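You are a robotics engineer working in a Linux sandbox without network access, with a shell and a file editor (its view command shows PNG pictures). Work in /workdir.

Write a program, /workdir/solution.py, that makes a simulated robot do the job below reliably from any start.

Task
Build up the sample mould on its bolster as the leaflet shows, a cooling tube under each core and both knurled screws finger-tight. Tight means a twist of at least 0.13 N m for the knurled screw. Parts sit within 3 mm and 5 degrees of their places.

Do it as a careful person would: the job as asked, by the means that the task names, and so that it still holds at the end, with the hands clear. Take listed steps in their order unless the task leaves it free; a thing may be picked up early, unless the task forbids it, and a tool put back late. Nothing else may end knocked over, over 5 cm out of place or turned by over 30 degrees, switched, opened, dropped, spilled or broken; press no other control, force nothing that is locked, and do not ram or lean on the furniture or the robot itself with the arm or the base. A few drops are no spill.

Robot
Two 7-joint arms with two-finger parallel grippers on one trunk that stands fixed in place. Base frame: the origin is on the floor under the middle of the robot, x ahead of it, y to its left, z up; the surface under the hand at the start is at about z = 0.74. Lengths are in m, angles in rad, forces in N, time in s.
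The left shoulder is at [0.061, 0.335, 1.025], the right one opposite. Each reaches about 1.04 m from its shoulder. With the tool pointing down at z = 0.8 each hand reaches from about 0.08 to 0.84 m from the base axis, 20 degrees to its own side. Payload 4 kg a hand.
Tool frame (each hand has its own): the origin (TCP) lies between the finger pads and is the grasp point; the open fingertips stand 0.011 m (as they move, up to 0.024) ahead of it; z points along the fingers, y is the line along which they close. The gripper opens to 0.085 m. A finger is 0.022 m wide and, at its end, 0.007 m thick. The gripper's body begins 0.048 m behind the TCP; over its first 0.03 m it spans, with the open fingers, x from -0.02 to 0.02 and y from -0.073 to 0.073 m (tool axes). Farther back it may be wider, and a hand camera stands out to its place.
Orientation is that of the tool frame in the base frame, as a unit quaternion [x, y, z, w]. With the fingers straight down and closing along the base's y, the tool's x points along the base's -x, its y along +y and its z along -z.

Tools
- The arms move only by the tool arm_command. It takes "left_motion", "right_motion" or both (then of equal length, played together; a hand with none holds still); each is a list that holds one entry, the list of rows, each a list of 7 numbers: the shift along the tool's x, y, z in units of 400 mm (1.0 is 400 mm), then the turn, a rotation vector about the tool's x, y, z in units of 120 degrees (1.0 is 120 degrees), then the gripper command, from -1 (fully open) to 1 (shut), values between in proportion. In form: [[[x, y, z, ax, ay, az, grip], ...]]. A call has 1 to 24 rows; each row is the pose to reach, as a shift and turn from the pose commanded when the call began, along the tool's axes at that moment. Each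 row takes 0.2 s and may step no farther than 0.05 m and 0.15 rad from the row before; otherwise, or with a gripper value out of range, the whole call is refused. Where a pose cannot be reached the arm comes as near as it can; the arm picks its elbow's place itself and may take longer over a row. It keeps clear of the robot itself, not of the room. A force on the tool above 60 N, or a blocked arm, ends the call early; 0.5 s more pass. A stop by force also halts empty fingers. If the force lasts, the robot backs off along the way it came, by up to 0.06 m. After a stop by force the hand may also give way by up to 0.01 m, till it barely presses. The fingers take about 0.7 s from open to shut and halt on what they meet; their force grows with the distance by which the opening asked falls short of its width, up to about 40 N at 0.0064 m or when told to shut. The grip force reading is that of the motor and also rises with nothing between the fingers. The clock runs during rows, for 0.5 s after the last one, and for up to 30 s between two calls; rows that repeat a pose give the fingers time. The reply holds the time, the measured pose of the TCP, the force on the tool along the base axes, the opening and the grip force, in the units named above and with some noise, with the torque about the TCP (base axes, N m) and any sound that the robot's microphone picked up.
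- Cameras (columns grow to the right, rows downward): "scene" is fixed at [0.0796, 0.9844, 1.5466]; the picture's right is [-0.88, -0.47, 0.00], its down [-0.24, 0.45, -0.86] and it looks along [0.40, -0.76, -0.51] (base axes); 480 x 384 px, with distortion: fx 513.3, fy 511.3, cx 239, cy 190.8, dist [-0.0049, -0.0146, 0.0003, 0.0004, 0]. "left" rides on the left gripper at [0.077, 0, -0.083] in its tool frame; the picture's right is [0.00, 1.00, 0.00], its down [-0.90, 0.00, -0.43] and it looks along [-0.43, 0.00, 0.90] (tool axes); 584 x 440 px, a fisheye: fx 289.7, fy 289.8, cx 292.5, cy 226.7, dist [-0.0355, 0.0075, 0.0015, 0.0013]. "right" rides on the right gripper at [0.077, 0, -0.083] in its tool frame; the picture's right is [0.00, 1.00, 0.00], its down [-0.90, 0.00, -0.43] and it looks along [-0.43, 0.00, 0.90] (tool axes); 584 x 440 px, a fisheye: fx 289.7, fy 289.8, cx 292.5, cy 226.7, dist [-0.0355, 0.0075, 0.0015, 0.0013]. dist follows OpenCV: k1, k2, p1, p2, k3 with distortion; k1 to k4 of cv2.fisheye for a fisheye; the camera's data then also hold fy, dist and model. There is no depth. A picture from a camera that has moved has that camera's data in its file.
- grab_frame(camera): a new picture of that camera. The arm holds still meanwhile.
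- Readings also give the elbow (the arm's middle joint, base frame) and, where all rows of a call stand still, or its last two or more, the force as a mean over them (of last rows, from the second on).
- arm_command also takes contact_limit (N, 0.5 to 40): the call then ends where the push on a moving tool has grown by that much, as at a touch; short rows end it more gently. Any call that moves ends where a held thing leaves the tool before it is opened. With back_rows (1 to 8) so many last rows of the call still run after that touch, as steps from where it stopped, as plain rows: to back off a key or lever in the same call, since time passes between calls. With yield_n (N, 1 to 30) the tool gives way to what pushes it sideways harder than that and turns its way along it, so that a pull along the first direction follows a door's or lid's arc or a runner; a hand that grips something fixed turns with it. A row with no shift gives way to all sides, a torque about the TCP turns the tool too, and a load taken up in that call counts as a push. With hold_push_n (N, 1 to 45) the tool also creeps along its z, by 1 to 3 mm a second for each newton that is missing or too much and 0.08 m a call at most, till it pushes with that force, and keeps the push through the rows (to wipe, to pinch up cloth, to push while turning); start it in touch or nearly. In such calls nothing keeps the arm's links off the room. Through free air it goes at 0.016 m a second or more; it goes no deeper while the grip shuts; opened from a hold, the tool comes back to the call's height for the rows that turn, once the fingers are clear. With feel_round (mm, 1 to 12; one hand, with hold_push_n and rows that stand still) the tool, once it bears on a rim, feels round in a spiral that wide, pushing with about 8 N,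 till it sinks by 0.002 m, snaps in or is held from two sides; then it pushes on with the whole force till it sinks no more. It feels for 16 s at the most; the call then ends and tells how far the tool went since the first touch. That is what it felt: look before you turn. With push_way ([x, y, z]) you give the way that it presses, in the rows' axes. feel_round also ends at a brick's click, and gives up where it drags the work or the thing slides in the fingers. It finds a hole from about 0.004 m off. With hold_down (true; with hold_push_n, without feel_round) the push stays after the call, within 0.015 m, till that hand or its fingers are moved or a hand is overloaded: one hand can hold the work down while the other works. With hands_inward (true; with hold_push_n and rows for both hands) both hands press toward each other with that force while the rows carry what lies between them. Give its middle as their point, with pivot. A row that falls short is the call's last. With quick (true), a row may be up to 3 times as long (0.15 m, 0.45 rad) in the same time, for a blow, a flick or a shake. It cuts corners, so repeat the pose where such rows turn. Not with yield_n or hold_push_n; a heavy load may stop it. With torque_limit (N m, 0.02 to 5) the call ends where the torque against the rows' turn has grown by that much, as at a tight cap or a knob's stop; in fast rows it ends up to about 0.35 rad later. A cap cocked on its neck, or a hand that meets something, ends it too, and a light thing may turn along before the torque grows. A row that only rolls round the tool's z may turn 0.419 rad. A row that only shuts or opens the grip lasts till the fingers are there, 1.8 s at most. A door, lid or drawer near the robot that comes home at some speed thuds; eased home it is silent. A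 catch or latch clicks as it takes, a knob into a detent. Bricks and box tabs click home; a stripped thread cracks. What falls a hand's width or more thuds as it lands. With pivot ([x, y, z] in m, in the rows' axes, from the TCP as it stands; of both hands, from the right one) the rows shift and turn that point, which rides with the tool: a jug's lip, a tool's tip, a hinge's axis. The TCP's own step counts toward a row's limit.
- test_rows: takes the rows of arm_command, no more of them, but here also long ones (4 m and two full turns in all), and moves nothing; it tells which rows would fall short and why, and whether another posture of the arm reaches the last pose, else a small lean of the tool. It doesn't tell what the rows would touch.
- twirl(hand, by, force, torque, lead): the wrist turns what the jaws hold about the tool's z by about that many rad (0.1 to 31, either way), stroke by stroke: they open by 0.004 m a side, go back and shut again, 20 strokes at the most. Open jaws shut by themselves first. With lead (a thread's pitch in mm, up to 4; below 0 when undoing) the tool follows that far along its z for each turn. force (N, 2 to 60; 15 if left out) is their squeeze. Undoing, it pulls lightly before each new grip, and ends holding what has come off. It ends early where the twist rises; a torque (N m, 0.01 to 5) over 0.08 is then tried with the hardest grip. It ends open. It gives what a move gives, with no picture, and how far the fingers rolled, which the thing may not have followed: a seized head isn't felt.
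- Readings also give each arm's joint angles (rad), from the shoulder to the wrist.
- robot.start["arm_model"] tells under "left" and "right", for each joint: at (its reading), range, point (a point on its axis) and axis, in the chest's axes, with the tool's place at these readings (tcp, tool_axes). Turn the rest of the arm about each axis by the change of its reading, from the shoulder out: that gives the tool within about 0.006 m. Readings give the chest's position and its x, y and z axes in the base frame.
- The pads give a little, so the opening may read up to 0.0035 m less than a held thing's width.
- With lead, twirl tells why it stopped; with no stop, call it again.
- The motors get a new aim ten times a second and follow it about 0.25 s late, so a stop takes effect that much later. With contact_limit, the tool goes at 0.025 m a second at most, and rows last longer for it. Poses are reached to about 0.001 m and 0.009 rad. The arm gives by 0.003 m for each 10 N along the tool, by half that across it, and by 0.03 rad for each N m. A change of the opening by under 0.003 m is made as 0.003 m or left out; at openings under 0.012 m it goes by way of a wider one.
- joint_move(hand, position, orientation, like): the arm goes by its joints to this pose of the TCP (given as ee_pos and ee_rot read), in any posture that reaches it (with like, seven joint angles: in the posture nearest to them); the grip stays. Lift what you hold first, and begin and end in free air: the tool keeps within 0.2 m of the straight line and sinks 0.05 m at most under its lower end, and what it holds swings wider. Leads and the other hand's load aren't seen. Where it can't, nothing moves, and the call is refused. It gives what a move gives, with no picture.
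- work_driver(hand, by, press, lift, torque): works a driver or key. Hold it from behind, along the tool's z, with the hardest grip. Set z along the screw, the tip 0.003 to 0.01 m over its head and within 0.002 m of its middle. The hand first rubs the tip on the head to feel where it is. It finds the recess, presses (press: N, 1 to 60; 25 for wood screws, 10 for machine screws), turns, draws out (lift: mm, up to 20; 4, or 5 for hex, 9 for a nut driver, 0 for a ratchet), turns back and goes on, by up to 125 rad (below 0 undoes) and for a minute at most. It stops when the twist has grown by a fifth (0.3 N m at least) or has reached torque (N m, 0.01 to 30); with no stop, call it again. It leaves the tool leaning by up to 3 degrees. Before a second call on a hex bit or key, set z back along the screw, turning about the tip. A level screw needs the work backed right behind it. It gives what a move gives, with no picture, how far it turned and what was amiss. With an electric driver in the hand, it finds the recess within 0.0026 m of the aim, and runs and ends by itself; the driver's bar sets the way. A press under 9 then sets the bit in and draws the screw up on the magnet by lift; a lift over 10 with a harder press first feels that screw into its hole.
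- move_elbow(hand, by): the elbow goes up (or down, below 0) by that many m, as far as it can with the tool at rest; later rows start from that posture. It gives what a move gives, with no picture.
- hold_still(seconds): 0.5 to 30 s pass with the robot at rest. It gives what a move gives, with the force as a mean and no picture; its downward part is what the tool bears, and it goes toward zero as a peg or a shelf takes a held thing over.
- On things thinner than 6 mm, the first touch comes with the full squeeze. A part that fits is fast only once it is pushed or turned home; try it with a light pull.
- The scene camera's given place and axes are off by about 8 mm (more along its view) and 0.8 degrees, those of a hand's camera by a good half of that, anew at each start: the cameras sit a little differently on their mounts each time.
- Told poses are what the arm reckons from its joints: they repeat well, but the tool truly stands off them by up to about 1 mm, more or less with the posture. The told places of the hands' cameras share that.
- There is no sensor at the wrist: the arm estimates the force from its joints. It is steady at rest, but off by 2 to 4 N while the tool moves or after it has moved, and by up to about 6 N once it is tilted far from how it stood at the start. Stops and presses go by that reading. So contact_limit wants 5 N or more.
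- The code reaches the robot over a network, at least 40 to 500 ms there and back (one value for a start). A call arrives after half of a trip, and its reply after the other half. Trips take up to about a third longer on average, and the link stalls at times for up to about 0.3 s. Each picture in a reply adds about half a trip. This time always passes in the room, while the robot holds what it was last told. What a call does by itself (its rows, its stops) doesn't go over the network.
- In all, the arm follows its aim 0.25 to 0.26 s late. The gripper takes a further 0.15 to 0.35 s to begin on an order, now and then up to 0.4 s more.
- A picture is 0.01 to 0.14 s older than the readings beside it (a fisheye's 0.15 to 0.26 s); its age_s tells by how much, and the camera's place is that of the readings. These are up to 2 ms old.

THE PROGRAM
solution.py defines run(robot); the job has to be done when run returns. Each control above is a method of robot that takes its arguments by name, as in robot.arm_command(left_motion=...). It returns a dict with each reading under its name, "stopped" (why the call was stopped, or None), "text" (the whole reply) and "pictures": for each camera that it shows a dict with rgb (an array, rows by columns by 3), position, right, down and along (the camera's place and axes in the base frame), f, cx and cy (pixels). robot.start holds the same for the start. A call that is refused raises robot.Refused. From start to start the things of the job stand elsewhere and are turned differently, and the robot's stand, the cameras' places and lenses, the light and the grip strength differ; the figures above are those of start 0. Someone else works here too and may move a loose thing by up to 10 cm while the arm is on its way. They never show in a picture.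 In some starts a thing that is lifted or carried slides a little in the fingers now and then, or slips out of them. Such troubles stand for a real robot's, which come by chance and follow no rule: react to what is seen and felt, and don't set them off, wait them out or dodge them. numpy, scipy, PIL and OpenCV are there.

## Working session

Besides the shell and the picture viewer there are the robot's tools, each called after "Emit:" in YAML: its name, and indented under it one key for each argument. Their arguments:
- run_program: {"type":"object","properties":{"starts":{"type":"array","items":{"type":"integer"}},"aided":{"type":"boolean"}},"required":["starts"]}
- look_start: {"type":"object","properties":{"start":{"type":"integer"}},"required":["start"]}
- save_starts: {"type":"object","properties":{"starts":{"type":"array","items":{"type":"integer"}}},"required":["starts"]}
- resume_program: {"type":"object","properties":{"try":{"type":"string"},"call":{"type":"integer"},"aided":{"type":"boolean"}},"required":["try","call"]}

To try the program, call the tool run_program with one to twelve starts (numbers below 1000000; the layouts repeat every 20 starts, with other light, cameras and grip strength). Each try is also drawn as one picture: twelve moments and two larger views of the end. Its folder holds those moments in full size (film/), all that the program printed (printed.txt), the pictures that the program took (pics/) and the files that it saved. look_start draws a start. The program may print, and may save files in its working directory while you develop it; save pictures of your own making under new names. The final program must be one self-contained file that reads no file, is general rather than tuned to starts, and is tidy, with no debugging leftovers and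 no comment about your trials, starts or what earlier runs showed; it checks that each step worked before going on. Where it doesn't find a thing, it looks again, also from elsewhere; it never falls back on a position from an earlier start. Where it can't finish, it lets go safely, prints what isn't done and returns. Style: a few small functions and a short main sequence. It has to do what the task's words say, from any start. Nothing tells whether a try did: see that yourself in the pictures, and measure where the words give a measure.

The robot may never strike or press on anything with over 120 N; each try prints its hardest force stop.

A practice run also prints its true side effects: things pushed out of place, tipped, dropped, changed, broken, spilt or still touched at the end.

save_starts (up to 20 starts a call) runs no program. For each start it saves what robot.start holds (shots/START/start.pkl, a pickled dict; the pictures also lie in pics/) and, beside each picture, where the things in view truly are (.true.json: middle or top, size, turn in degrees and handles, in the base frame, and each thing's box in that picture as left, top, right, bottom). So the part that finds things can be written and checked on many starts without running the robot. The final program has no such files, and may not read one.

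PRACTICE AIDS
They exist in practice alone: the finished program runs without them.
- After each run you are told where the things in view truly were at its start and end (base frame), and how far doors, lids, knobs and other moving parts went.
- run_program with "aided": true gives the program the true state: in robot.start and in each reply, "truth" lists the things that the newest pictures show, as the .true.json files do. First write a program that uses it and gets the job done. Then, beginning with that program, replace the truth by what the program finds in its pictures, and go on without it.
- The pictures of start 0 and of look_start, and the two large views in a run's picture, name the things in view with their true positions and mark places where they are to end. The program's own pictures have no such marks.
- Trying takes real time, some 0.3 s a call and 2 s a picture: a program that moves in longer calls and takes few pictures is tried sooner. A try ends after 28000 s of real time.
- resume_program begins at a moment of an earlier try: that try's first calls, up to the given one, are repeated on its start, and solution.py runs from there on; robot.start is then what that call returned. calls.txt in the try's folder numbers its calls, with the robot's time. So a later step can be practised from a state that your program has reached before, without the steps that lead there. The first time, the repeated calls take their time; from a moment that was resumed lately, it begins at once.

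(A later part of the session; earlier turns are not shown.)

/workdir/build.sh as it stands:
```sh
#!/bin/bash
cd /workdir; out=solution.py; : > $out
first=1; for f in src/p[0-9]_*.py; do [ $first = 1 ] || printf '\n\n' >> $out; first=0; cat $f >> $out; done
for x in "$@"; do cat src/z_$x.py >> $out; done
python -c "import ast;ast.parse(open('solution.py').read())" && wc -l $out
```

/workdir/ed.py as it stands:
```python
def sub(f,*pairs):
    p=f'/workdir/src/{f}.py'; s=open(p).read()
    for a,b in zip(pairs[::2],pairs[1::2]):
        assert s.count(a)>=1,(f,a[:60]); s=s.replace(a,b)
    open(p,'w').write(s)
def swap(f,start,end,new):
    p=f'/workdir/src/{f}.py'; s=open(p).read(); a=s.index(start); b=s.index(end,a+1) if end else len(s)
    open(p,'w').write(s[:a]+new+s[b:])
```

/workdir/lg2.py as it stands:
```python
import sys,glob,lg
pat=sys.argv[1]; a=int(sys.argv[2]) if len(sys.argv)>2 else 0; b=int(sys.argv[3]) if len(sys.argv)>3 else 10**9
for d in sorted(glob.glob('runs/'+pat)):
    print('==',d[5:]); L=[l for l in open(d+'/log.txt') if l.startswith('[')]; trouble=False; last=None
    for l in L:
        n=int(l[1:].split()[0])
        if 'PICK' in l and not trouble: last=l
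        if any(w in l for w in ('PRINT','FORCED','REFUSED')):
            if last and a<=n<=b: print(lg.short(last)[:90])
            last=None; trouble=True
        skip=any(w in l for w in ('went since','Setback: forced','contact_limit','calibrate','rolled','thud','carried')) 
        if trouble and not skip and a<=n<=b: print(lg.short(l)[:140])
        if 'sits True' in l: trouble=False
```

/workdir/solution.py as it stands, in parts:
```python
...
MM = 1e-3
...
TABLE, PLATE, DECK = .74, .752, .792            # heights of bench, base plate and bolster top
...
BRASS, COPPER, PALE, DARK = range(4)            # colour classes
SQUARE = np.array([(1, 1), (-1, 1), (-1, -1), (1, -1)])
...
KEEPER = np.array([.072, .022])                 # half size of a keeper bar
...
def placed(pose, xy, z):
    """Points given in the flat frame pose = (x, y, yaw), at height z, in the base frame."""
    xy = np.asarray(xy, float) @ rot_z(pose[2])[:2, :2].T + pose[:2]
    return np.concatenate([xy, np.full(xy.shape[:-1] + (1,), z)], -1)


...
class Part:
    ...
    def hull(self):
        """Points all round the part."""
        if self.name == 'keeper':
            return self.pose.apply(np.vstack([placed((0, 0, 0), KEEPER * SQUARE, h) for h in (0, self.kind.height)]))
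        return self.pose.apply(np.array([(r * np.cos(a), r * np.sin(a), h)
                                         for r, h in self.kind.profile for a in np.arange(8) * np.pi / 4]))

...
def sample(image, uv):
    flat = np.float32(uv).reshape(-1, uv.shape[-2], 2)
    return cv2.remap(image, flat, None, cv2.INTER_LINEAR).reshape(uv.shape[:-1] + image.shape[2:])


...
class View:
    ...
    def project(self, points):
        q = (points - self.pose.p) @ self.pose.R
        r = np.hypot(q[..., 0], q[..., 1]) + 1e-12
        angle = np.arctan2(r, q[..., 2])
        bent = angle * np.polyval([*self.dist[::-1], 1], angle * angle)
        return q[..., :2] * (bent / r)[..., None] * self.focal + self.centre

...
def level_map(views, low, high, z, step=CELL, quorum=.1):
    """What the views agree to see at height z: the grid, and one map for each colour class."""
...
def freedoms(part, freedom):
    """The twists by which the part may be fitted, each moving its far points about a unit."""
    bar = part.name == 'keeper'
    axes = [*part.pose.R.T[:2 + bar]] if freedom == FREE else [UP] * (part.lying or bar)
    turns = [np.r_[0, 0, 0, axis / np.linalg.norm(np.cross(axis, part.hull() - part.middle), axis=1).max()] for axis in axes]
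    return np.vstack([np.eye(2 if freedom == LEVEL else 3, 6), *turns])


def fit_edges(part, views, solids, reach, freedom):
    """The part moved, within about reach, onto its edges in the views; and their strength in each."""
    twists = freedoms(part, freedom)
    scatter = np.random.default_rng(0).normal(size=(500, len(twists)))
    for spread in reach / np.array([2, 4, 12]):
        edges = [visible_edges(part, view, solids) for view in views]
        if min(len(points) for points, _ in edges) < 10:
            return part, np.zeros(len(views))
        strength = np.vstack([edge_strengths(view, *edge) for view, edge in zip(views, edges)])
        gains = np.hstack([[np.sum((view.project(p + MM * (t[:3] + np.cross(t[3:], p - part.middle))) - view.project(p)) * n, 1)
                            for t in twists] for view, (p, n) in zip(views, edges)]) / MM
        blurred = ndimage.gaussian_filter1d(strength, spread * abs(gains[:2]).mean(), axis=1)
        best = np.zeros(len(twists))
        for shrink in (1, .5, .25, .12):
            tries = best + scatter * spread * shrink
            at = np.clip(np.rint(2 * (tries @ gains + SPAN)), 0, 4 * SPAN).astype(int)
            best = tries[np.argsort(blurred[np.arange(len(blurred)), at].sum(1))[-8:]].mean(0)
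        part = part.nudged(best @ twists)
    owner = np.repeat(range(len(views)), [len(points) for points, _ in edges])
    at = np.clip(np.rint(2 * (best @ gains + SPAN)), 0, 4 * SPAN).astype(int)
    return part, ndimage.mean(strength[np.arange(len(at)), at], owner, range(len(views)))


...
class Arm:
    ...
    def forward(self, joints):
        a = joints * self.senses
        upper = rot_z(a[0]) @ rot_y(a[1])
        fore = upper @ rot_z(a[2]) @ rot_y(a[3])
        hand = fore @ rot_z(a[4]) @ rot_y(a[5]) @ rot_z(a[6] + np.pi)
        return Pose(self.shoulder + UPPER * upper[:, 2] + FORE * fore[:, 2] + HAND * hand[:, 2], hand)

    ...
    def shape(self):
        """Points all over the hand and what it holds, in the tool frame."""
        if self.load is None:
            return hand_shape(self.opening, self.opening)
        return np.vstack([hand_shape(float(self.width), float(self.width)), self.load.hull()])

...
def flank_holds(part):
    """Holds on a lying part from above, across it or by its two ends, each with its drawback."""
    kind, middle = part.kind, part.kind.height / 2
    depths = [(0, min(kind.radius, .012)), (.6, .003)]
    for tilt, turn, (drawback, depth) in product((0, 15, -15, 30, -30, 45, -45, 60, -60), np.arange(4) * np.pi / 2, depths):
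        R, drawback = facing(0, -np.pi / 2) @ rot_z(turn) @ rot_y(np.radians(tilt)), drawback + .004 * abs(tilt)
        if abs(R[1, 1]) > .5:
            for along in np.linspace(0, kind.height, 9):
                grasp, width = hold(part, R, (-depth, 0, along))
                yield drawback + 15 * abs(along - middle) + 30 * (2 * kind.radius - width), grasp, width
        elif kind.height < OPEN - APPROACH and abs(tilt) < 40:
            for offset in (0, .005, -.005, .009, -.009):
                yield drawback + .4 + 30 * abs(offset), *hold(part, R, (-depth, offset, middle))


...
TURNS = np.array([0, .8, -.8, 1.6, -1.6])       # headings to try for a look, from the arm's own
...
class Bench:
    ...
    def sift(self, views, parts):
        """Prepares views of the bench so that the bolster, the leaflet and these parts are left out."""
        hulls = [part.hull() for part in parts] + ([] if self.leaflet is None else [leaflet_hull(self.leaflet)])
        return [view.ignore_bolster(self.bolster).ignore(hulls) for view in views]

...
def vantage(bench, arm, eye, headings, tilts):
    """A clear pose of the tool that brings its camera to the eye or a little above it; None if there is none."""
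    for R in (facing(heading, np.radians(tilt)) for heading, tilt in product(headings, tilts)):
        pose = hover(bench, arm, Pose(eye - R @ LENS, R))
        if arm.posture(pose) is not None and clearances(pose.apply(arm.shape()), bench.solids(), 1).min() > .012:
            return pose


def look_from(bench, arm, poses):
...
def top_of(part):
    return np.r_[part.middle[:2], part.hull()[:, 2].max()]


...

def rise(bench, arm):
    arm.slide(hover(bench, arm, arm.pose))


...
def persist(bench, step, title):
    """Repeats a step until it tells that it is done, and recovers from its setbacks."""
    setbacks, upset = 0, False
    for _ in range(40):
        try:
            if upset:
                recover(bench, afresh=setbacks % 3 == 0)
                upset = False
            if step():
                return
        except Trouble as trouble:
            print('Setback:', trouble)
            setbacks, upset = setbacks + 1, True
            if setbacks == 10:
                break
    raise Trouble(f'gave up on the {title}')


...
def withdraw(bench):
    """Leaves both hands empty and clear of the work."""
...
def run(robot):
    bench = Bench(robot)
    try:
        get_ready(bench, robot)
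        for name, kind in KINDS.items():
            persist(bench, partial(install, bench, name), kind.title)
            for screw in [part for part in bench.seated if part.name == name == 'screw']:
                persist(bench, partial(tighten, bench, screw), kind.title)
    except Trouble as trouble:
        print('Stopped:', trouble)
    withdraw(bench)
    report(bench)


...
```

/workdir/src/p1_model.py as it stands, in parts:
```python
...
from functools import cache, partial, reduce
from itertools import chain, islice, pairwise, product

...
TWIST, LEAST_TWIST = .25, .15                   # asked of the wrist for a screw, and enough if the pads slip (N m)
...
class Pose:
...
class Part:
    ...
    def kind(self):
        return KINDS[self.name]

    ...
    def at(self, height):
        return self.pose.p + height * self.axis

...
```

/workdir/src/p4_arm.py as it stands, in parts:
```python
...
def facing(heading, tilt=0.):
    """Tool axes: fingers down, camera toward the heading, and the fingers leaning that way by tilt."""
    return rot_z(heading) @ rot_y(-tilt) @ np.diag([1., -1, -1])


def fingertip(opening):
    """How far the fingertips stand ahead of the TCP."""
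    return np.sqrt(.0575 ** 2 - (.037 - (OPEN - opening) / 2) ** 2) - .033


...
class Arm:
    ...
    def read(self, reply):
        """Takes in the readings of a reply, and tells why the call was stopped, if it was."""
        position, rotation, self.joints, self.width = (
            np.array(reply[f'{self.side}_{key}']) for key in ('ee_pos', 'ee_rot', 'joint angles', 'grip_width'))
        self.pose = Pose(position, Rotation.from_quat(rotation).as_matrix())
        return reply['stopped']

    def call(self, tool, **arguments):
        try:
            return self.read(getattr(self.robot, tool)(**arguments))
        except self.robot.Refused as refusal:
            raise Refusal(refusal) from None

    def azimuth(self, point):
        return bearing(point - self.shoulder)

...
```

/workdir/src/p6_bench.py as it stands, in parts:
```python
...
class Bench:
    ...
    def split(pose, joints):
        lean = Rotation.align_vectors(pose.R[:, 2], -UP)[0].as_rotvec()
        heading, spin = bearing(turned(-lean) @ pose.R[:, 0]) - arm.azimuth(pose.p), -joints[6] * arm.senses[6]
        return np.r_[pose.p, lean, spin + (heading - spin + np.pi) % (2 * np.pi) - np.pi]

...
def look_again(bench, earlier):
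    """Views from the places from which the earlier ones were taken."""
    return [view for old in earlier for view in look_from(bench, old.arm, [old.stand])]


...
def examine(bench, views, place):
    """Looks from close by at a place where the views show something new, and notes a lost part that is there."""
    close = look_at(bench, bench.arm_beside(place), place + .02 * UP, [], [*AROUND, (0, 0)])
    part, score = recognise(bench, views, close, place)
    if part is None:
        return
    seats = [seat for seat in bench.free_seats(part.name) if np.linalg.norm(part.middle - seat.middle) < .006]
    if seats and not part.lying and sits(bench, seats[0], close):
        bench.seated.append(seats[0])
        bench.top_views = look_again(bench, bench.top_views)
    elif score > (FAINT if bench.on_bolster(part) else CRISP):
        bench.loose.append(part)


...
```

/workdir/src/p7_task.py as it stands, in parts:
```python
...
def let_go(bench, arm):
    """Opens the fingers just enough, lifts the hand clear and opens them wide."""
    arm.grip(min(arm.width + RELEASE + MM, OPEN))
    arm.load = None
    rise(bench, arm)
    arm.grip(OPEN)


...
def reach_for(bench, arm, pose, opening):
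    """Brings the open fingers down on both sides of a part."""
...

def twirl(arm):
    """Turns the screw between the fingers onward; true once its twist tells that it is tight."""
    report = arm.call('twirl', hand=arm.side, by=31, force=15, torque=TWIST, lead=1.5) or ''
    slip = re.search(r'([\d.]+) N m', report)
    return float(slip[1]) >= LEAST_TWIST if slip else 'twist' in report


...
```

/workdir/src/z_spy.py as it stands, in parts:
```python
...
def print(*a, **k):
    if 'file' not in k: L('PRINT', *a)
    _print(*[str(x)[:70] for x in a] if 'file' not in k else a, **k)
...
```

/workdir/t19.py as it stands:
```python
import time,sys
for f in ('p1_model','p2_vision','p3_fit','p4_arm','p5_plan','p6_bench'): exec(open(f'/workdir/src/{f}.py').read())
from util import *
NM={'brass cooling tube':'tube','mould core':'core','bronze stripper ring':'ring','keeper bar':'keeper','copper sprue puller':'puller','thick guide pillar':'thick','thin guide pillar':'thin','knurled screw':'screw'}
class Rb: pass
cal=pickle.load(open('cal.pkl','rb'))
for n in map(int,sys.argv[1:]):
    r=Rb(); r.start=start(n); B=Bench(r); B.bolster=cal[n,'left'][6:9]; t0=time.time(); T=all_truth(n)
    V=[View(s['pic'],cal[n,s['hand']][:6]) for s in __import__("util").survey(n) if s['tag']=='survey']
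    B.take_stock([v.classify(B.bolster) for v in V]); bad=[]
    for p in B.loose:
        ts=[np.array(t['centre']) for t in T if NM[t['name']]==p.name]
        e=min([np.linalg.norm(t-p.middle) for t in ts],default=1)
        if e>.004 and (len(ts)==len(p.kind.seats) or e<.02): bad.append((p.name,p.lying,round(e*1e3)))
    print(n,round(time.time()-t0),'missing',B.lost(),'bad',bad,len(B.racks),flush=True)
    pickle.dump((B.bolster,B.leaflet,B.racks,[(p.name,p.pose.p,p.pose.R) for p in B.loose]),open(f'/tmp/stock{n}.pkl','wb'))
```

Emit:
run_program:
  starts: [112,103,109,110,115,119]
  aided: true

```text
start 112: the program ran to its end; ended at 1720 s after 702 calls; force stops 0; side effects: none; picture: runs/024_start112/film.png
truly, at the start (base frame, m): brass cooling tube middle [0.773, 0.064, 0.765], turned -160.0 degrees; mould core middle [0.638, 0.269, 0.766], turned -135.0 degrees; bronze stripper ring middle [0.798, -0.379, 0.746], turned -98.0 degrees; brass cooling tube middle [0.581, 0.267, 0.765], turned 70.0 degrees; mould core middle [0.624, 0.363, 0.766], turned -102.0 degrees; bronze stripper ring middle [0.616, -0.29, 0.746], turned -67.0 degrees; brass cooling tube middle [0.487, 0.102, 0.765], turned -139.0 degrees; mould core middle [0.55, 0.12, 0.766], turned 102.0 degrees; bronze stripper ring middle [0.485, -0.076, 0.746], turned -16.0 degrees; brass cooling tube middle [0.859, 0.202, 0.765], turned 74.0 degrees; mould core middle [0.464, 0.254, 0.766], turned -130.0 degrees; bronze stripper ring middle [0.724, -0.296, 0.746], turned -45.0 degrees; keeper bar middle [0.703, 0.286, 0.746], turned -87.0 degrees; keeper bar middle [0.706, -0.159, 0.746], turned 20.0 degrees; copper sprue puller middle [0.514, 0.035, 0.764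], turned -8.0 degrees; thick guide pillar middle [0.648, -0.429, 0.784], turned 20.0 degrees
truly, at the end (base frame, m): mould core middle [0.706, -0.015, 0.806], turned -165.0 degrees; bronze stripper ring middle [0.634, 0.075, 0.81], turned -53.0 degrees; mould core middle [0.706, 0.077, 0.806], turned -135.0 degrees; bronze stripper ring middle [0.634, -0.016, 0.81], turned -22.0 degrees; mould core middle [0.634, -0.016, 0.806], turned 125.0 degrees; bronze stripper ring middle [0.706, 0.076, 0.81], turned -1.0 degrees; mould core middle [0.634, 0.076, 0.806], turned -143.0 degrees; bronze stripper ring middle [0.706, -0.015, 0.81], turned 2.0 degrees; keeper bar middle [0.706, 0.031, 0.798], turned -90.0 degrees; keeper bar middle [0.634, 0.03, 0.798], turned 91.0 degrees; copper sprue puller middle [0.67, 0.03, 0.792], turned -16.0 degrees; thick guide pillar middle [0.718, 0.126, 0.812], turned 36.0 degrees; thin guide pillar middle [0.622, -0.066, 0.812], turned 6.0 degrees; knurled screw middle [0.706, 0.03, 0.8], turned -101.0 degrees; knurled screw middle [0.634, 0.03, 0.8], turned 148.0 degrees
Setback: the bolster was not found
calls 702 t 1720.0 cpu 77 MB 322

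start 103: the program ran to its end; ended at 1786 s after 776 calls; force stops 0; side effects: none; picture: runs/024_start103/film.png
truly, at the start (base frame, m): brass cooling tube middle [0.722, 0.202, 0.765], turned 72.0 degrees; mould core middle [0.733, 0.004, 0.766], turned 84.0 degrees; bronze stripper ring middle [0.637, -0.384, 0.746], turned -111.0 degrees; brass cooling tube middle [0.617, 0.326, 0.765], turned 52.0 degrees; mould core middle [0.492, -0.006, 0.766], turned 118.0 degrees; bronze stripper ring middle [0.704, -0.46, 0.746], turned -14.0 degrees; brass cooling tube middle [0.784, 0.31, 0.765], turned -79.0 degrees; mould core middle [0.548, 0.379, 0.766], turned -46.0 degrees; bronze stripper ring middle [0.522, -0.128, 0.746], turned -9.0 degrees; brass cooling tube middle [0.612, 0.204, 0.765], turned -174.0 degrees; mould core middle [0.7, 0.253, 0.766], turned -107.0 degrees; bronze stripper ring middle [0.595, -0.261, 0.746], turned -62.0 degrees; keeper bar middle [0.62, 0.15, 0.746], turned 2.0 degrees; keeper bar middle [0.442, -0.158, 0.746], turned 75.0 degrees; copper sprue puller middle [0.434, -0.445, 0.764], turned -116.0 degrees; thick guide pillar middle [0.476, -0.588, 0.784], turned 74.0 degrees
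truly, at the end (base frame, m): mould core middle [0.584, -0.116, 0.806], turned 31.0 degrees; bronze stripper ring middle [0.656, -0.116, 0.81], turned -65.0 degrees; mould core middle [0.656, -0.116, 0.806], turned 99.0 degrees; bronze stripper ring middle [0.656, -0.024, 0.81], turned 46.0 degrees; mould core middle [0.584, -0.023, 0.806], turned -60.0 degrees; bronze stripper ring middle [0.584, -0.116, 0.81], turned 52.0 degrees; mould core middle [0.656, -0.024, 0.806], turned -150.0 degrees; bronze stripper ring middle [0.584, -0.024, 0.81], turned -17.0 degrees; keeper bar middle [0.584, -0.069, 0.798], turned -90.0 degrees; keeper bar middle [0.656, -0.07, 0.798], turned 90.0 degrees; copper sprue puller middle [0.62, -0.07, 0.792], turned -83.0 degrees; thick guide pillar middle [0.668, 0.026, 0.812], turned 149.0 degrees; thin guide pillar middle [0.572, -0.166, 0.812], turned 41.0 degrees; knurled screw middle [0.656, -0.07, 0.8], turned 159.0 degrees; knurled screw middle [0.584, -0.07, 0.8], turned -97.0 degrees
Setback: a knurled screw did not get tight
calls 776 t 1785.7 cpu 104 MB 416

start 109: the program ran to its end; ended at 1673 s after 716 calls; force stops 0; side effects: none; picture: runs/024_start109/film.png
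truly, at the start (base frame, m): brass cooling tube middle [0.429, 0.032, 0.765], turned 176.0 degrees; mould core middle [0.565, 0.211, 0.766], turned -40.0 degrees; bronze stripper ring middle [0.385, -0.376, 0.746], turned -98.0 degrees; brass cooling tube middle [0.446, 0.372, 0.765], turned -74.0 degrees; mould core middle [0.698, -0.017, 0.766], turned -125.0 degrees; bronze stripper ring middle [0.43, -0.613, 0.746], turned -103.0 degrees; brass cooling tube middle [0.668, 0.117, 0.765], turned 140.0 degrees; mould core middle [0.693, 0.218, 0.766], turned 77.0 degrees; bronze stripper ring middle [0.648, -0.429, 0.746], turned 35.0 degrees; brass cooling tube middle [0.397, 0.118, 0.765], turned 25.0 degrees; mould core middle [0.602, 0.384, 0.766], turned -163.0 degrees; bronze stripper ring middle [0.701, -0.522, 0.746], turned 167.0 degrees; keeper bar middle [0.571, 0.105, 0.746], turned 1.0 degrees; keeper bar middle [0.576, -0.331, 0.746], turned -175.0 degrees; copper sprue puller middle [0.38, -0.27, 0.764], turned -75.0 degrees; thick guide pillar middle [0.714, -0.415, 0.784], turned 27.0 degrees
truly, at the end (base frame, m): mould core middle [0.606, -0.166, 0.806], turned -71.0 degrees; bronze stripper ring middle [0.534, -0.166, 0.81], turned -38.0 degrees; mould core middle [0.606, -0.074, 0.806], turned -119.0 degrees; mould core middle [0.534, -0.166, 0.806], turned 31.0 degrees; bronze stripper ring middle [0.606, -0.166, 0.81], turned 94.0 degrees; mould core middle [0.534, -0.074, 0.806], turned 151.0 degrees; keeper bar middle [0.534, -0.12, 0.798], turned -90.0 degrees; keeper bar middle [0.606, -0.12, 0.798], turned -90.0 degrees; copper sprue puller middle [0.57, -0.12, 0.792], turned -79.0 degrees; thin guide pillar middle [0.522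, -0.216, 0.812], turned -105.0 degrees; knurled screw middle [0.606, -0.12, 0.8], turned -97.0 degrees
calls 716 t 1672.6 cpu 81 MB 320

start 110: the program ran to its end; ended at 1746 s after 799 calls; force stops 0; side effects: none; picture: runs/024_start110/film.png
truly, at the start (base frame, m): brass cooling tube middle [0.637, 0.239, 0.765], turned -80.0 degrees; mould core middle [0.639, 0.384, 0.766], turned 110.0 degrees; bronze stripper ring middle [0.329, -0.344, 0.746], turned 85.0 degrees; brass cooling tube middle [0.343, 0.141, 0.765], turned 63.0 degrees; mould core middle [0.33, 0.289, 0.766], turned 105.0 degrees; bronze stripper ring middle [0.499, -0.365, 0.746], turned 74.0 degrees; brass cooling tube middle [0.329, 0.031, 0.765], turned -74.0 degrees; mould core middle [0.644, -0.041, 0.766], turned 54.0 degrees; bronze stripper ring middle [0.64, -0.342, 0.746], turned -104.0 degrees; brass cooling tube middle [0.356, 0.108, 0.765], turned 145.0 degrees; mould core middle [0.381, 0.029, 0.766], turned 78.0 degrees; bronze stripper ring middle [0.309, -0.277, 0.746], turned -74.0 degrees; keeper bar middle [0.513, 0.28, 0.746], turned -89.0 degrees; keeper bar middle [0.515, -0.263, 0.746], turned 167.0 degrees; copper sprue puller middle [0.562, -0.198, 0.764], turned -166.0 degrees; thick guide pillar middle [0.708, -0.318, 0.784], turned -67.0 degrees
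truly, at the end (base frame, m): mould core middle [0.556, 0.026, 0.806], turned 78.0 degrees; bronze stripper ring middle [0.484, 0.026, 0.81], turned 146.0 degrees; mould core middle [0.484, 0.026, 0.806], turned 104.0 degrees; bronze stripper ring middle [0.556, -0.066, 0.81], turned 120.0 degrees; mould core middle [0.556, -0.066, 0.806], turned 55.0 degrees; bronze stripper ring middle [0.556, 0.026, 0.81], turned -59.0 degrees; mould core middle [0.484, -0.066, 0.806], turned 64.0 degrees; bronze stripper ring middle [0.484, -0.066, 0.81], turned -43.0 degrees; keeper bar middle [0.484, -0.02, 0.798], turned -90.0 degrees; keeper bar middle [0.556, -0.02, 0.798], turned -90.0 degrees; copper sprue puller middle [0.52, -0.02, 0.792], turned -169.0 degrees; thick guide pillar middle [0.568, 0.076, 0.812], turned -22.0 degrees; thin guide pillar middle [0.472, -0.116, 0.812], turned -69.0 degrees; knurled screw middle [0.556, -0.02, 0.8], turned -79.0 degrees; knurled screw middle [0.484, -0.02, 0.8], turned -86.0 degrees
Setback: the core is not in the fingers
calls 799 t 1745.9 cpu 105 MB 403

start 115: the program ran to its end; ended at 2064 s after 818 calls; force stops 0; side effects: none; picture: runs/024_start115/film.png
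truly, at the start (base frame, m): brass cooling tube middle [0.505, 0.136, 0.765], turned -128.0 degrees; mould core middle [0.446, -0.071, 0.766], turned 134.0 degrees; bronze stripper ring middle [0.692, -0.311, 0.746], turned 138.0 degrees; brass cooling tube middle [0.585, 0.312, 0.765], turned -69.0 degrees; mould core middle [0.406, 0.009, 0.766], turned -36.0 degrees; bronze stripper ring middle [0.53, -0.343, 0.746], turned -17.0 degrees; brass cooling tube middle [0.693, 0.348, 0.765], turned -6.0 degrees; mould core middle [0.536, 0.292, 0.766], turned 131.0 degrees; bronze stripper ring middle [0.681, -0.149, 0.746], turned -141.0 degrees; brass cooling tube middle [0.612, 0.168, 0.765], turned 145.0 degrees; mould core middle [0.441, 0.107, 0.766], turned -111.0 degrees; bronze stripper ring middle [0.456, -0.555, 0.746], turned -96.0 degrees; keeper bar middle [0.576, 0.219, 0.746], turned -2.0 degrees; keeper bar middle [0.566, -0.24, 0.746], turned 3.0 degrees; copper sprue puller middle [0.386, -0.324, 0.764], turned 143.0 degrees; thick guide pillar middle [0.627, -0.306, 0.784], turned -30.0 degrees
truly, at the end (base frame, m): mould core middle [0.534, -0.066, 0.806], turned 135.0 degrees; bronze stripper ring middle [0.534, 0.025, 0.81], turned -177.0 degrees; mould core middle [0.606, -0.066, 0.806], turned -46.0 degrees; bronze stripper ring middle [0.605, -0.066, 0.81], turned 30.0 degrees; mould core middle [0.606, 0.026, 0.806], turned 105.0 degrees; bronze stripper ring middle [0.533, -0.065, 0.81], turned -88.0 degrees; mould core middle [0.534, 0.026, 0.806], turned -117.0 degrees; bronze stripper ring middle [0.606, 0.026, 0.81], turned -23.0 degrees; keeper bar middle [0.534, -0.02, 0.798], turned -90.0 degrees; keeper bar middle [0.605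, -0.02, 0.798], turned 90.0 degrees; copper sprue puller middle [0.57, -0.02, 0.792], turned 119.0 degrees; thick guide pillar middle [0.618, 0.076, 0.812], turned 14.0 degrees; thin guide pillar middle [0.522, -0.116, 0.812], turned 176.0 degrees; knurled screw middle [0.606, -0.02, 0.8], turned -71.0 degrees; knurled screw middle [0.534, -0.02, 0.8], turned -80.0 degrees
Setback: a core is no longer where it was
calls 818 t 2063.5 cpu 99 MB 404

start 119: the program ran to its end; ended at 1729 s after 699 calls; force stops 0; side effects: none; picture: runs/024_start119/film.png
truly, at the start (base frame, m): brass cooling tube middle [0.688, 0.345, 0.765], turned 56.0 degrees; mould core middle [0.532, 0.529, 0.766], turned 14.0 degrees; bronze stripper ring middle [0.435, -0.068, 0.746], turned 4.0 degrees; brass cooling tube middle [0.637, 0.467, 0.765], turned 138.0 degrees; mould core middle [0.441, 0.086, 0.766], turned -142.0 degrees; bronze stripper ring middle [0.702, -0.204, 0.746], turned 6.0 degrees; brass cooling tube middle [0.389, 0.203, 0.765], turned 7.0 degrees; mould core middle [0.512, 0.332, 0.766], turned -122.0 degrees; bronze stripper ring middle [0.704, -0.141, 0.746], turned -88.0 degrees; brass cooling tube middle [0.386, 0.371, 0.765], turned -57.0 degrees; mould core middle [0.58, 0.41, 0.766], turned -83.0 degrees; bronze stripper ring middle [0.639, -0.37, 0.746], turned 34.0 degrees; keeper bar middle [0.626, 0.272, 0.746], turned 3.0 degrees; keeper bar middle [0.556, -0.162, 0.746], turned 3.0 degrees; copper sprue puller middle [0.423, -0.12, 0.764], turned 101.0 degrees; thick guide pillar middle [0.384, -0.265, 0.784], turned -12.0 degrees
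truly, at the end (base frame, m): mould core middle [0.534, 0.076, 0.806], turned -68.0 degrees; bronze stripper ring middle [0.606, 0.076, 0.81], turned -11.0 degrees; mould core middle [0.534, -0.016, 0.806], turned -142.0 degrees; bronze stripper ring middle [0.534, 0.076, 0.81], turned 1.0 degrees; mould core middle [0.606, 0.076, 0.806], turned -152.0 degrees; bronze stripper ring middle [0.534, -0.016, 0.81], turned -43.0 degrees; mould core middle [0.606, -0.016, 0.806], turned -128.0 degrees; bronze stripper ring middle [0.606, -0.015, 0.81], turned 81.0 degrees; keeper bar middle [0.606, 0.03, 0.798], turned -90.0 degrees; keeper bar middle [0.534, 0.03, 0.798], turned 90.0 degrees; copper sprue puller middle [0.57, 0.03, 0.792], turned 79.0 degrees; thick guide pillar middle [0.618, 0.126, 0.812], turned 33.0 degrees; thin guide pillar middle [0.522, -0.066, 0.812], turned 125.0 degrees; knurled screw middle [0.534, 0.03, 0.8], turned -102.0 degrees; knurled screw middle [0.606, 0.03, 0.8], turned -95.0 degrees
calls 699 t 1728.5 cpu 85 MB 329
```

View /workdir/runs/024_start109/film.png

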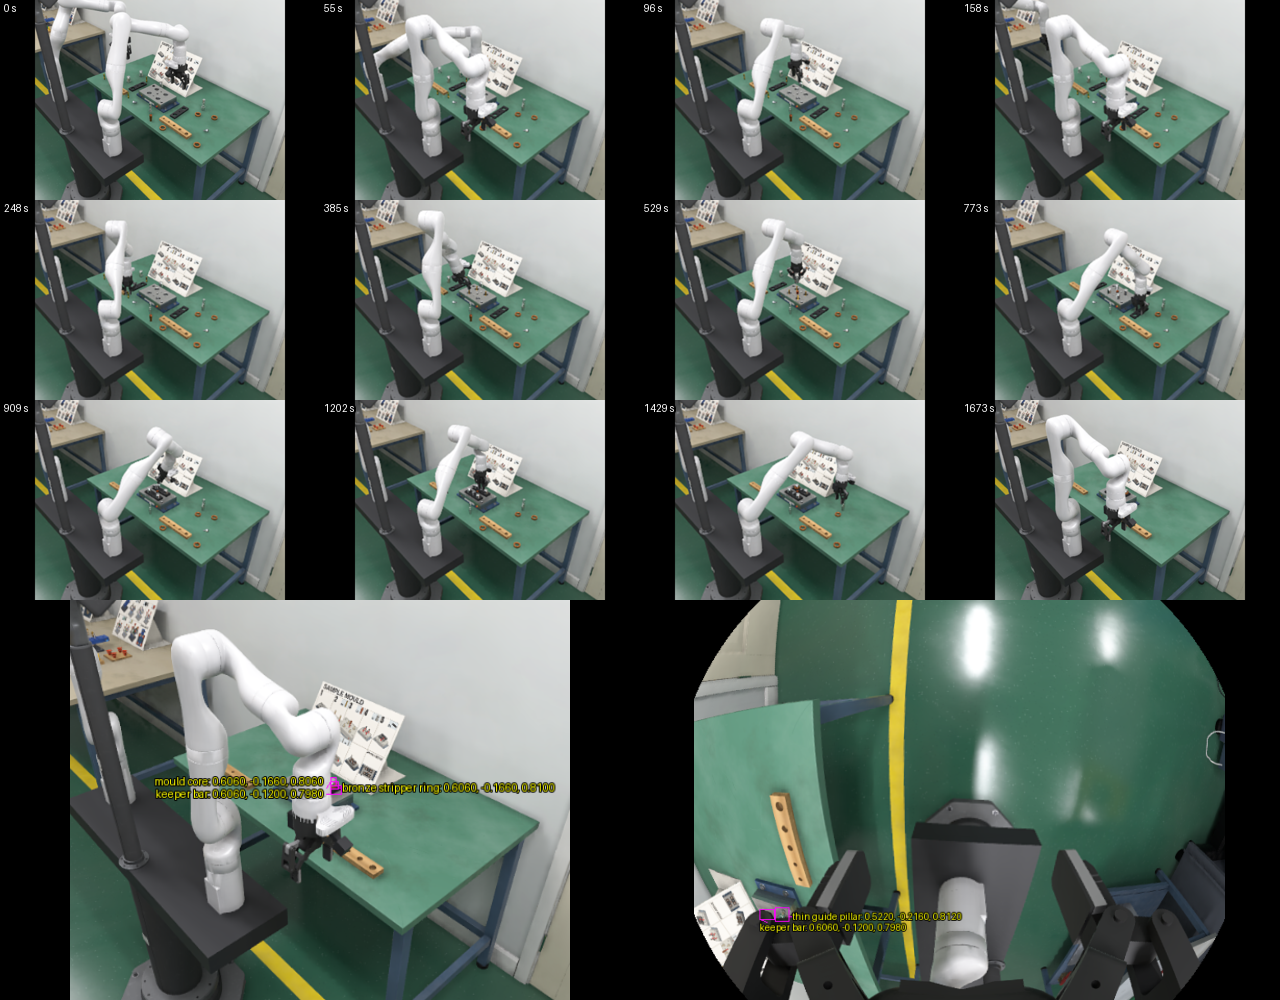

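```bash
cd /workdir; python - <<'EOF'
import glob,re
for d in sorted(glob.glob('runs/02[14]_start*')):
    L=open(d+'/log.txt').read().split('\n'); out=[]
    for i,l in enumerate(L):
        if 'twirl' in l:
            m=re.search(r'about ([\d.]+)',l); r=re.search(r'rolled: ([\d.]+)',L[i+1])
            out.append(f"{float(r[1]):.0f}"+('T' if 'twist' in l else 's'+m[1] if m else '' if l.rstrip().endswith('|') else '?'+l.split('|')[1][:50]))
        elif out and 'sits' in l and 'screw' in l: out.append('/' if 'True' in l else '/X')
    print(d[5:],' '.join(out), 'vaults',sum('VAULT' in l for l in L))
EOF
grep -h "sits" runs/024_start109/log.txt | tail -8 | cut -c1-110
```

```text
021_start105 16 9T / 16 9T / vaults 0
021_start106 16 10T / 16 9T / vaults 0
021_start107 16 11 3T / 16 11 4T / vaults 0
021_start108 16 10 1T / 16 9T / vaults 0
021_start112  vaults 0
021_start117 16 10s0.22 / 16 11s0.20 / vaults 0
024_start103 16 10s0.24 / 13? the grip shut on nothing 0? the grip shut on nothing 0? the grip shut on nothing 0? the jaws are shut, and hold nothing 0? the jaws are shut, and hold nothing 0? the jaws are shut, and hold nothing /X 12s0.24 / vaults 2
024_start109 16 13T / 16 9T / vaults 1
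024_start110 16 11T / 16 9T / vaults 0
024_start112 15 10T / 16 10T / vaults 0
024_start115 16 10T / 16 11 11 4T / vaults 1
024_start119 16 11 6T / 16 11 6T / vaults 0
[533 1218s] sits True screw [-0.1, 0.2, -0.1] [0.76, 0.77] 
[551 1359s] sits True screw [0.3, 0.1, 0.7] [0.77, 0.77] 
[579 1414s] sits True ring [0.3, 0.2, 1.3] [0.78, 0.79] err [-0.9, -0.0, 0.0] tilt 0
[606 1466s] sits True ring [0.2, 0.7, 0.7] [0.8, 0.8] err [-0.9, -0.0, 0.0] tilt 0
[634 1520s] sits True ring [-0.7, 0.9, -0.6] [0.8, 0.81] err [-0.9, -0.0, 0.0] tilt 0
[661 1572s] sits True ring [0.1, 0.2, 0.3] [0.77, 0.77] err [-0.9, -0.0, 0.0] tilt 0
[688 1619s] sits True thick [-0.2, -0.0, 0.4] [0.55, 0.55] err [-0.9, -0.0, 0.0] tilt 0
[715 1666s] sits True thin [0.1, 0.1, 0.8] [0.55, 0.56] err [-0.9, -0.0, 0.0] tilt 0
```

```bash
cd /workdir && grep -n -A22 "sits True screw" runs/024_start103/log.txt | sed -n '/shut on nothing/,$p' | head -1 >/dev/null; n=$(grep -n "shut on nothing" runs/024_start103/log.txt | head -1 | cut -d: -f1); sed -n "$((n-2)),$((n+17))p" runs/024_start103/log.txt | grep -v rolled | sed "s/{'by.*1.5}//" | cut -c1-200; python lg2.py '024_start11[05]' | cut -c1-125
```

```text
[513 1165s] sits True screw [-0.0, -0.1, -0.2] [0.78, 0.78] 
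[516 1171s]     arm_command r {'contact_limit': 8} [583.9, -70.7, 833.3] F [-1.1, 2.4, 0.3] w 0.028 | 
[517 1256s]     twirl r  [580.8, -71.5, 848.4] F [-1.6, 0.8, -1.8] w 0.0 | the grip shut on nothing
[519 1259s]     twirl r  [580.9, -70.7, 843.0] F [-1.5, 1.6, -1.6] w 0.0 | the grip shut on nothing
[521 1262s]     twirl r  [580.6, -66.6, 843.1] F [0.5, -0.1, -2.0] w 0.0 | the grip shut on nothing
[523 1266s]     twirl r  [579.2, -65.0, 843.2] F [0.2, 0.7, 0.8] w 0.0 | the jaws are shut, and hold nothing
[525 1271s]     twirl r  [578.1, -63.4, 843.0] F [-1.5, 0.4, 0.8] w 0.0 | the jaws are shut, and hold nothing
[527 1275s]     twirl r  [576.5, -62.3, 842.8] F [-2.4, 0.6, -0.4] w 0.0 | the jaws are shut, and hold nothing
[540 1292s] sits False screw [-0.0, -0.1, 4.0] [0.76, 0.76] 
[540 1292s] PRINT Setback: a knurled screw did not get tight
[599 1387s]     arm_command r {'contact_limit': 8} [584.1, -70.4, 833.5] F [-0.4, -1.5, 0.1] w 0.028 | 
[600 1444s]     twirl r  [584.7, -70.0, 832.3] F [-0.5, -0.8, -1.6] w 0.0297 | it turns too hard, or the strokes slip, at about 0.24 N m
[612 1464s] sits True screw [-0.0, -0.2, 0.9] [0.77, 0.78] 
== 024_start110
[321] PICK core left cost 0.12 at [334 287 788] tilt 12 head -15 -> [488 25.4 828] 12 0 w 
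[325] PRINT the core is not in the fingers
[338] peaks []
[393] peaks [[344 350 788]]
[405] stray bench [core] -> [] core at [343 353 766] lean 0 0.64 err [-0.1 -0.4 -0.5] tilt 0 cpu 8
[411] inspect core shift [-0.3 -0.1 0] lean 0 [0.63 0.63] err [-0.4 -0.5 -0.5] tilt 0
[411] PICK core left cost 0.12 at [347 352 788] tilt 12 head -0 -> [488 25.4 828] 12 0 w 25.5
[433] sits True core [0.2 -0.5 -0.2] [0.57 0.57] err [-0.7 -0.6 -0.5] tilt 0
== 024_start115
[291] PICK core right cost 0.11 at [406 10.2 787] tilt 0 head 45 -> [606 -65.4 827] 0 30 w
[321] PRINT a core is no longer where it was
[331] peaks []
[386] peaks [[383 140 788]]
[398] stray bench [core] -> [] core at [383 138 766] lean 0 0.64 err [0.2 0.1 -0.5] tilt 0 cpu 8
[404] inspect core shift [0.5 0.1 0] lean 0 [0.64 0.64] err [0.7 0.2 -0.5] tilt 0
[404] PICK core left cost 0.10 at [383 138 787] tilt 0 head -26 -> [534 26.6 827] 0 -30 w 25.5
[426] sits True core [0.7 -0.6 1.3] [0.49 0.49] err [0.1 0.6 -0.5] tilt 0
```

```bash
cd /workdir && python - <<'EOF'
from ed import *
swap('p7_task','def twirl','    bench.top_views = look_again(bench, bench.top_views)\n    bench.seated.remove','''def twirl(bench, screw):
    """Takes the screw by its head and turns it onward; true if its twist tells that it is tight."""
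    head = screw.at(.019 + fingertip(screw.kind.width))
    arm = min(bench.arms, key=lambda arm: np.linalg.norm(head - arm.shoulder))
    reach_for(bench, arm, Pose(head + arm.bias, facing(arm.azimuth(head))), screw.kind.width + .008)
    report = arm.call('twirl', hand=arm.side, by=31, force=15, torque=TWIST, lead=1.5) or ''
    let_go(bench, arm)
    slip = re.search(r'([\\d.]+) N m', report)
    return float(slip[1]) >= LEAST_TWIST if slip else 'twist' in report


def tighten(bench, screw):
    """Twirls a screw that stands in its hole until it is tight, and sees that it is down."""
    tight = any(twirl(bench, screw) for _ in range(6))
''')
EOF
awk 'length>120{print FILENAME":"FNR": "$0}' src/p[0-9]*.py
```

```text
src/p2_vision.py:114:     best, grain = (0., None), np.float32(np.indices(area.shape[:2]).sum(0) % 2) * .04     # keeps blank areas from matching
src/p2_vision.py:200:     wood = cv2.morphologyEx(np.uint8(ndimage.binary_fill_holes(np.maximum(maps[BRASS], maps[COPPER]) > .5)), cv2.MORPH_OPEN, disc)
src/p3_fit.py:15:         lines = [line for h in (0, kind.height) for line in pairwise(placed((0, 0, 0), KEEPER * SQUARE[[*range(4), 0]], h))]
src/p3_fit.py:45:     return [view for view in nearest if sample(view.clear, view.project(part.hull()[None])).min() > .99][:3] or nearest[:1]
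src/p3_fit.py:60:     turns = [np.r_[0, 0, 0, axis / np.linalg.norm(np.cross(axis, part.hull() - part.middle), axis=1).max()] for axis in axes]
src/p3_fit.py:73:         gains = np.hstack([[np.sum((view.project(p + MM * (t[:3] + np.cross(t[3:], p - part.middle))) - view.project(p)) * n, 1)
src/p5_plan.py:90:     for tilt, turn, (drawback, depth) in product((0, 15, -15, 30, -30, 45, -45, 60, -60), np.arange(4) * np.pi / 2, depths):
src/p5_plan.py:191:     poses = [Pose(top_of(part) + ahead * way - R[:, 2] * fingertip(0), R) for tilt, ahead in product((0, .2, -.2), (0, .2))
src/p6_bench.py:94:         points, maps = level_map(self.sift(views, self.loose + self.seated), point[:2] - .08, point[:2] + .08, TABLE + .01)
src/p6_bench.py:98:         return ndimage.binary_erosion((sum(maps) > .6) & on_bench & unknown.reshape(on_bench.shape), np.ones((4, 4))).any()
src/p6_bench.py:156:         return [arm.forward(angles) for a, b in legs for angles in np.linspace(a, b, int(abs(b - a).max() / .1) + 6)[1:-1]]
src/p6_bench.py:216:     return look_from(bench, arm, [vantage(bench, arm, eye, arm.azimuth(eye) + TURNS, (5, 15, 25, 35, 45)) for eye in eyes])
src/p7_task.py:215:     """Finds the bolster, calibrates the cameras on it and surveys the bench; after a setback it looks from elsewhere."""
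```

```bash
cd /workdir && export OMP_NUM_THREADS=1 OPENBLAS_NUM_THREADS=1; python - <<'EOF'
from ed import *
sub('p2_vision','''    best, grain = (0., None), np.float32(np.indices(area.shape[:2]).sum(0) % 2) * .04     # keeps blank areas from matching
''','''    grain = np.float32(np.indices(area.shape[:2]).sum(0) % 2) * .04     # keeps blank areas from matching
    best = 0., None
''','''    wood = cv2.morphologyEx(np.uint8(ndimage.binary_fill_holes(np.maximum(maps[BRASS], maps[COPPER]) > .5)), cv2.MORPH_OPEN, disc)
    racks = []
''','''    warm = ndimage.binary_fill_holes(np.maximum(maps[BRASS], maps[COPPER]) > .5)
    wood, racks = cv2.morphologyEx(np.uint8(warm), cv2.MORPH_OPEN, disc), []
''')
sub('p3_fit','''        lines = [line for h in (0, kind.height) for line in pairwise(placed((0, 0, 0), KEEPER * SQUARE[[*range(4), 0]], h))]
''','''        outline = KEEPER * SQUARE[[0, 1, 2, 3, 0]]
        lines = [line for h in (0, kind.height) for line in pairwise(placed((0, 0, 0), outline, h))]
''','''    return [view for view in nearest if sample(view.clear, view.project(part.hull()[None])).min() > .99][:3] or nearest[:1]
''','''    whole = [view for view in nearest if sample(view.clear, view.project(part.hull()[None])).min() > .99]
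    return whole[:3] or nearest[:1]
''','''    bar = part.name == 'keeper'
''','''    bar, levers = part.name == 'keeper', part.hull() - part.middle
''','''np.cross(axis, part.hull() - part.middle)''','''np.cross(axis, levers)''',
'''        gains = np.hstack([[np.sum((view.project(p + MM * (t[:3] + np.cross(t[3:], p - part.middle))) - view.project(p)) * n, 1)
                            for t in twists] for view, (p, n) in zip(views, edges)]) / MM
''','''        gains = np.hstack([edge_gains(part, view, *edge, twists) for view, edge in zip(views, edges)])
''','''def fit_edges(''','''def edge_gains(part, view, points, normals, twists):
    """How fast each twist of the part moves each of its edge points along its normal, in pixels."""
    moved = (points + MM * (twist[:3] + np.cross(twist[3:], points - part.middle)) for twist in twists)
    return [np.sum((view.project(new) - view.project(points)) * normals, 1) / MM for new in moved]


def fit_edges(''')
sub('p5_plan','''    depths = [(0, min(kind.radius, .012)), (.6, .003)]
    for tilt, turn, (drawback, depth) in product((0, 15, -15, 30, -30, 45, -45, 60, -60), np.arange(4) * np.pi / 2, depths):
''','''    tilts, depths = sorted(range(-60, 61, 15), key=abs), [(0, min(kind.radius, .012)), (.6, .003)]
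    for tilt, turn, (drawback, depth) in product(tilts, np.arange(4) * np.pi / 2, depths):
''','''    poses = [Pose(top_of(part) + ahead * way - R[:, 2] * fingertip(0), R) for tilt, ahead in product((0, .2, -.2), (0, .2))
             for R in (facing(heading, tilt) for heading in headings)]
''','''    axes = [facing(heading, tilt) for tilt, heading in product((0, .2, -.2), headings)]
    poses = [Pose(top_of(part) + ahead * way - R[:, 2] * fingertip(0), R) for ahead, R in product((0, .2), axes)]
''')
sub('p6_bench','''        points, maps = level_map(self.sift(views, self.loose + self.seated), point[:2] - .08, point[:2] + .08, TABLE + .01)
''','''        views = self.sift(views, self.loose + self.seated)
        points, maps = level_map(views, point[:2] - .08, point[:2] + .08, TABLE + .01)
''','''        return ndimage.binary_erosion((sum(maps) > .6) & on_bench & unknown.reshape(on_bench.shape), np.ones((4, 4))).any()
''','''        strange = (sum(maps) > .6) & on_bench & unknown.reshape(on_bench.shape)
        return ndimage.binary_erosion(strange, np.ones((4, 4))).any()
''','''        return [arm.forward(angles) for a, b in legs for angles in np.linspace(a, b, int(abs(b - a).max() / .1) + 6)[1:-1]]
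''','''        return [arm.forward(angles) for a, b in legs
                for angles in np.linspace(a, b, int(abs(b - a).max() / .1) + 6)[1:-1]]
''','''    return look_from(bench, arm, [vantage(bench, arm, eye, arm.azimuth(eye) + TURNS, (5, 15, 25, 35, 45)) for eye in eyes])
''','''    poses = [vantage(bench, arm, eye, arm.azimuth(eye) + TURNS, (5, 15, 25, 35, 45)) for eye in eyes]
    return look_from(bench, arm, poses)
''')
sub('p7_task','''    """Finds the bolster, calibrates the cameras on it and surveys the bench; after a setback it looks from elsewhere."""''',
'''    """Finds the bolster, calibrates the cameras on it and surveys the bench; if need be, from elsewhere."""''',
'''        except Trouble as trouble:
            print('Setback:', trouble)''','''        except SETBACKS as trouble:
            print('Setback:', trouble)''',
'''def rise(bench''','''SETBACKS = Trouble, ValueError      # the second comes from a fit that has nothing to go on


def rise(bench''','''        print('Stopped:', trouble)
    withdraw(bench)
    report(bench)''','''        print('Stopped:', trouble)
    finally:
        withdraw(bench)
        report(bench)''')
EOF
awk 'length>120{print FILENAME":"FNR": "$0}' src/p[0-9]*.py; python t19.py 5 18; python t14.py 16 2>&1 | tail -1; ./build.sh; python - <<'EOF'
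import ast,re
src=open('solution.py').read(); t=ast.parse(src)
names=[n.name for n in ast.walk(t) if isinstance(n,(ast.FunctionDef,ast.ClassDef))]+[x.id for n in t.body if isinstance(n,ast.Assign) for tg in n.targets for x in ast.walk(tg) if isinstance(x,ast.Name)]+[a.asname or a.name for n in t.body if isinstance(n,(ast.Import,ast.ImportFrom)) for a in n.names]
print('unused',[n for n in set(names) if len(re.findall(r'\b'+n+r'\b',src))<2])
print('long',sorted((n.end_lineno-n.lineno+1,n.name) for n in ast.walk(t) if isinstance(n,ast.FunctionDef))[-6:])
EOF
./build.sh spy drop
```

```text
5 18 missing [] bad [] 2
18 18 missing [] bad [] 2
16 22 tube> c0.2 t58 g7.2 w10 | keeper c1.2 t36 g1.1 w44 o0 | screw> c0.4 tnan g4.5 w20 | screw> c0.3 t0 g4.5 w20
1657 solution.py
unused ['__matmul__', '__post_init__', 'chain']
long [(18, 'measure_bolster'), (18, 'swing'), (19, 'best_move'), (19, 'guesses'), (20, 'fit_edges'), (21, 'glide')]
1791 solution.py
```

```bash
cd /workdir && sed -i 's/from itertools import chain, islice/from itertools import islice/' src/p1_model.py && ./build.sh spy drop && rm -rf runs/01[0-7]_*/pics
```

```text
1791 solution.py
```

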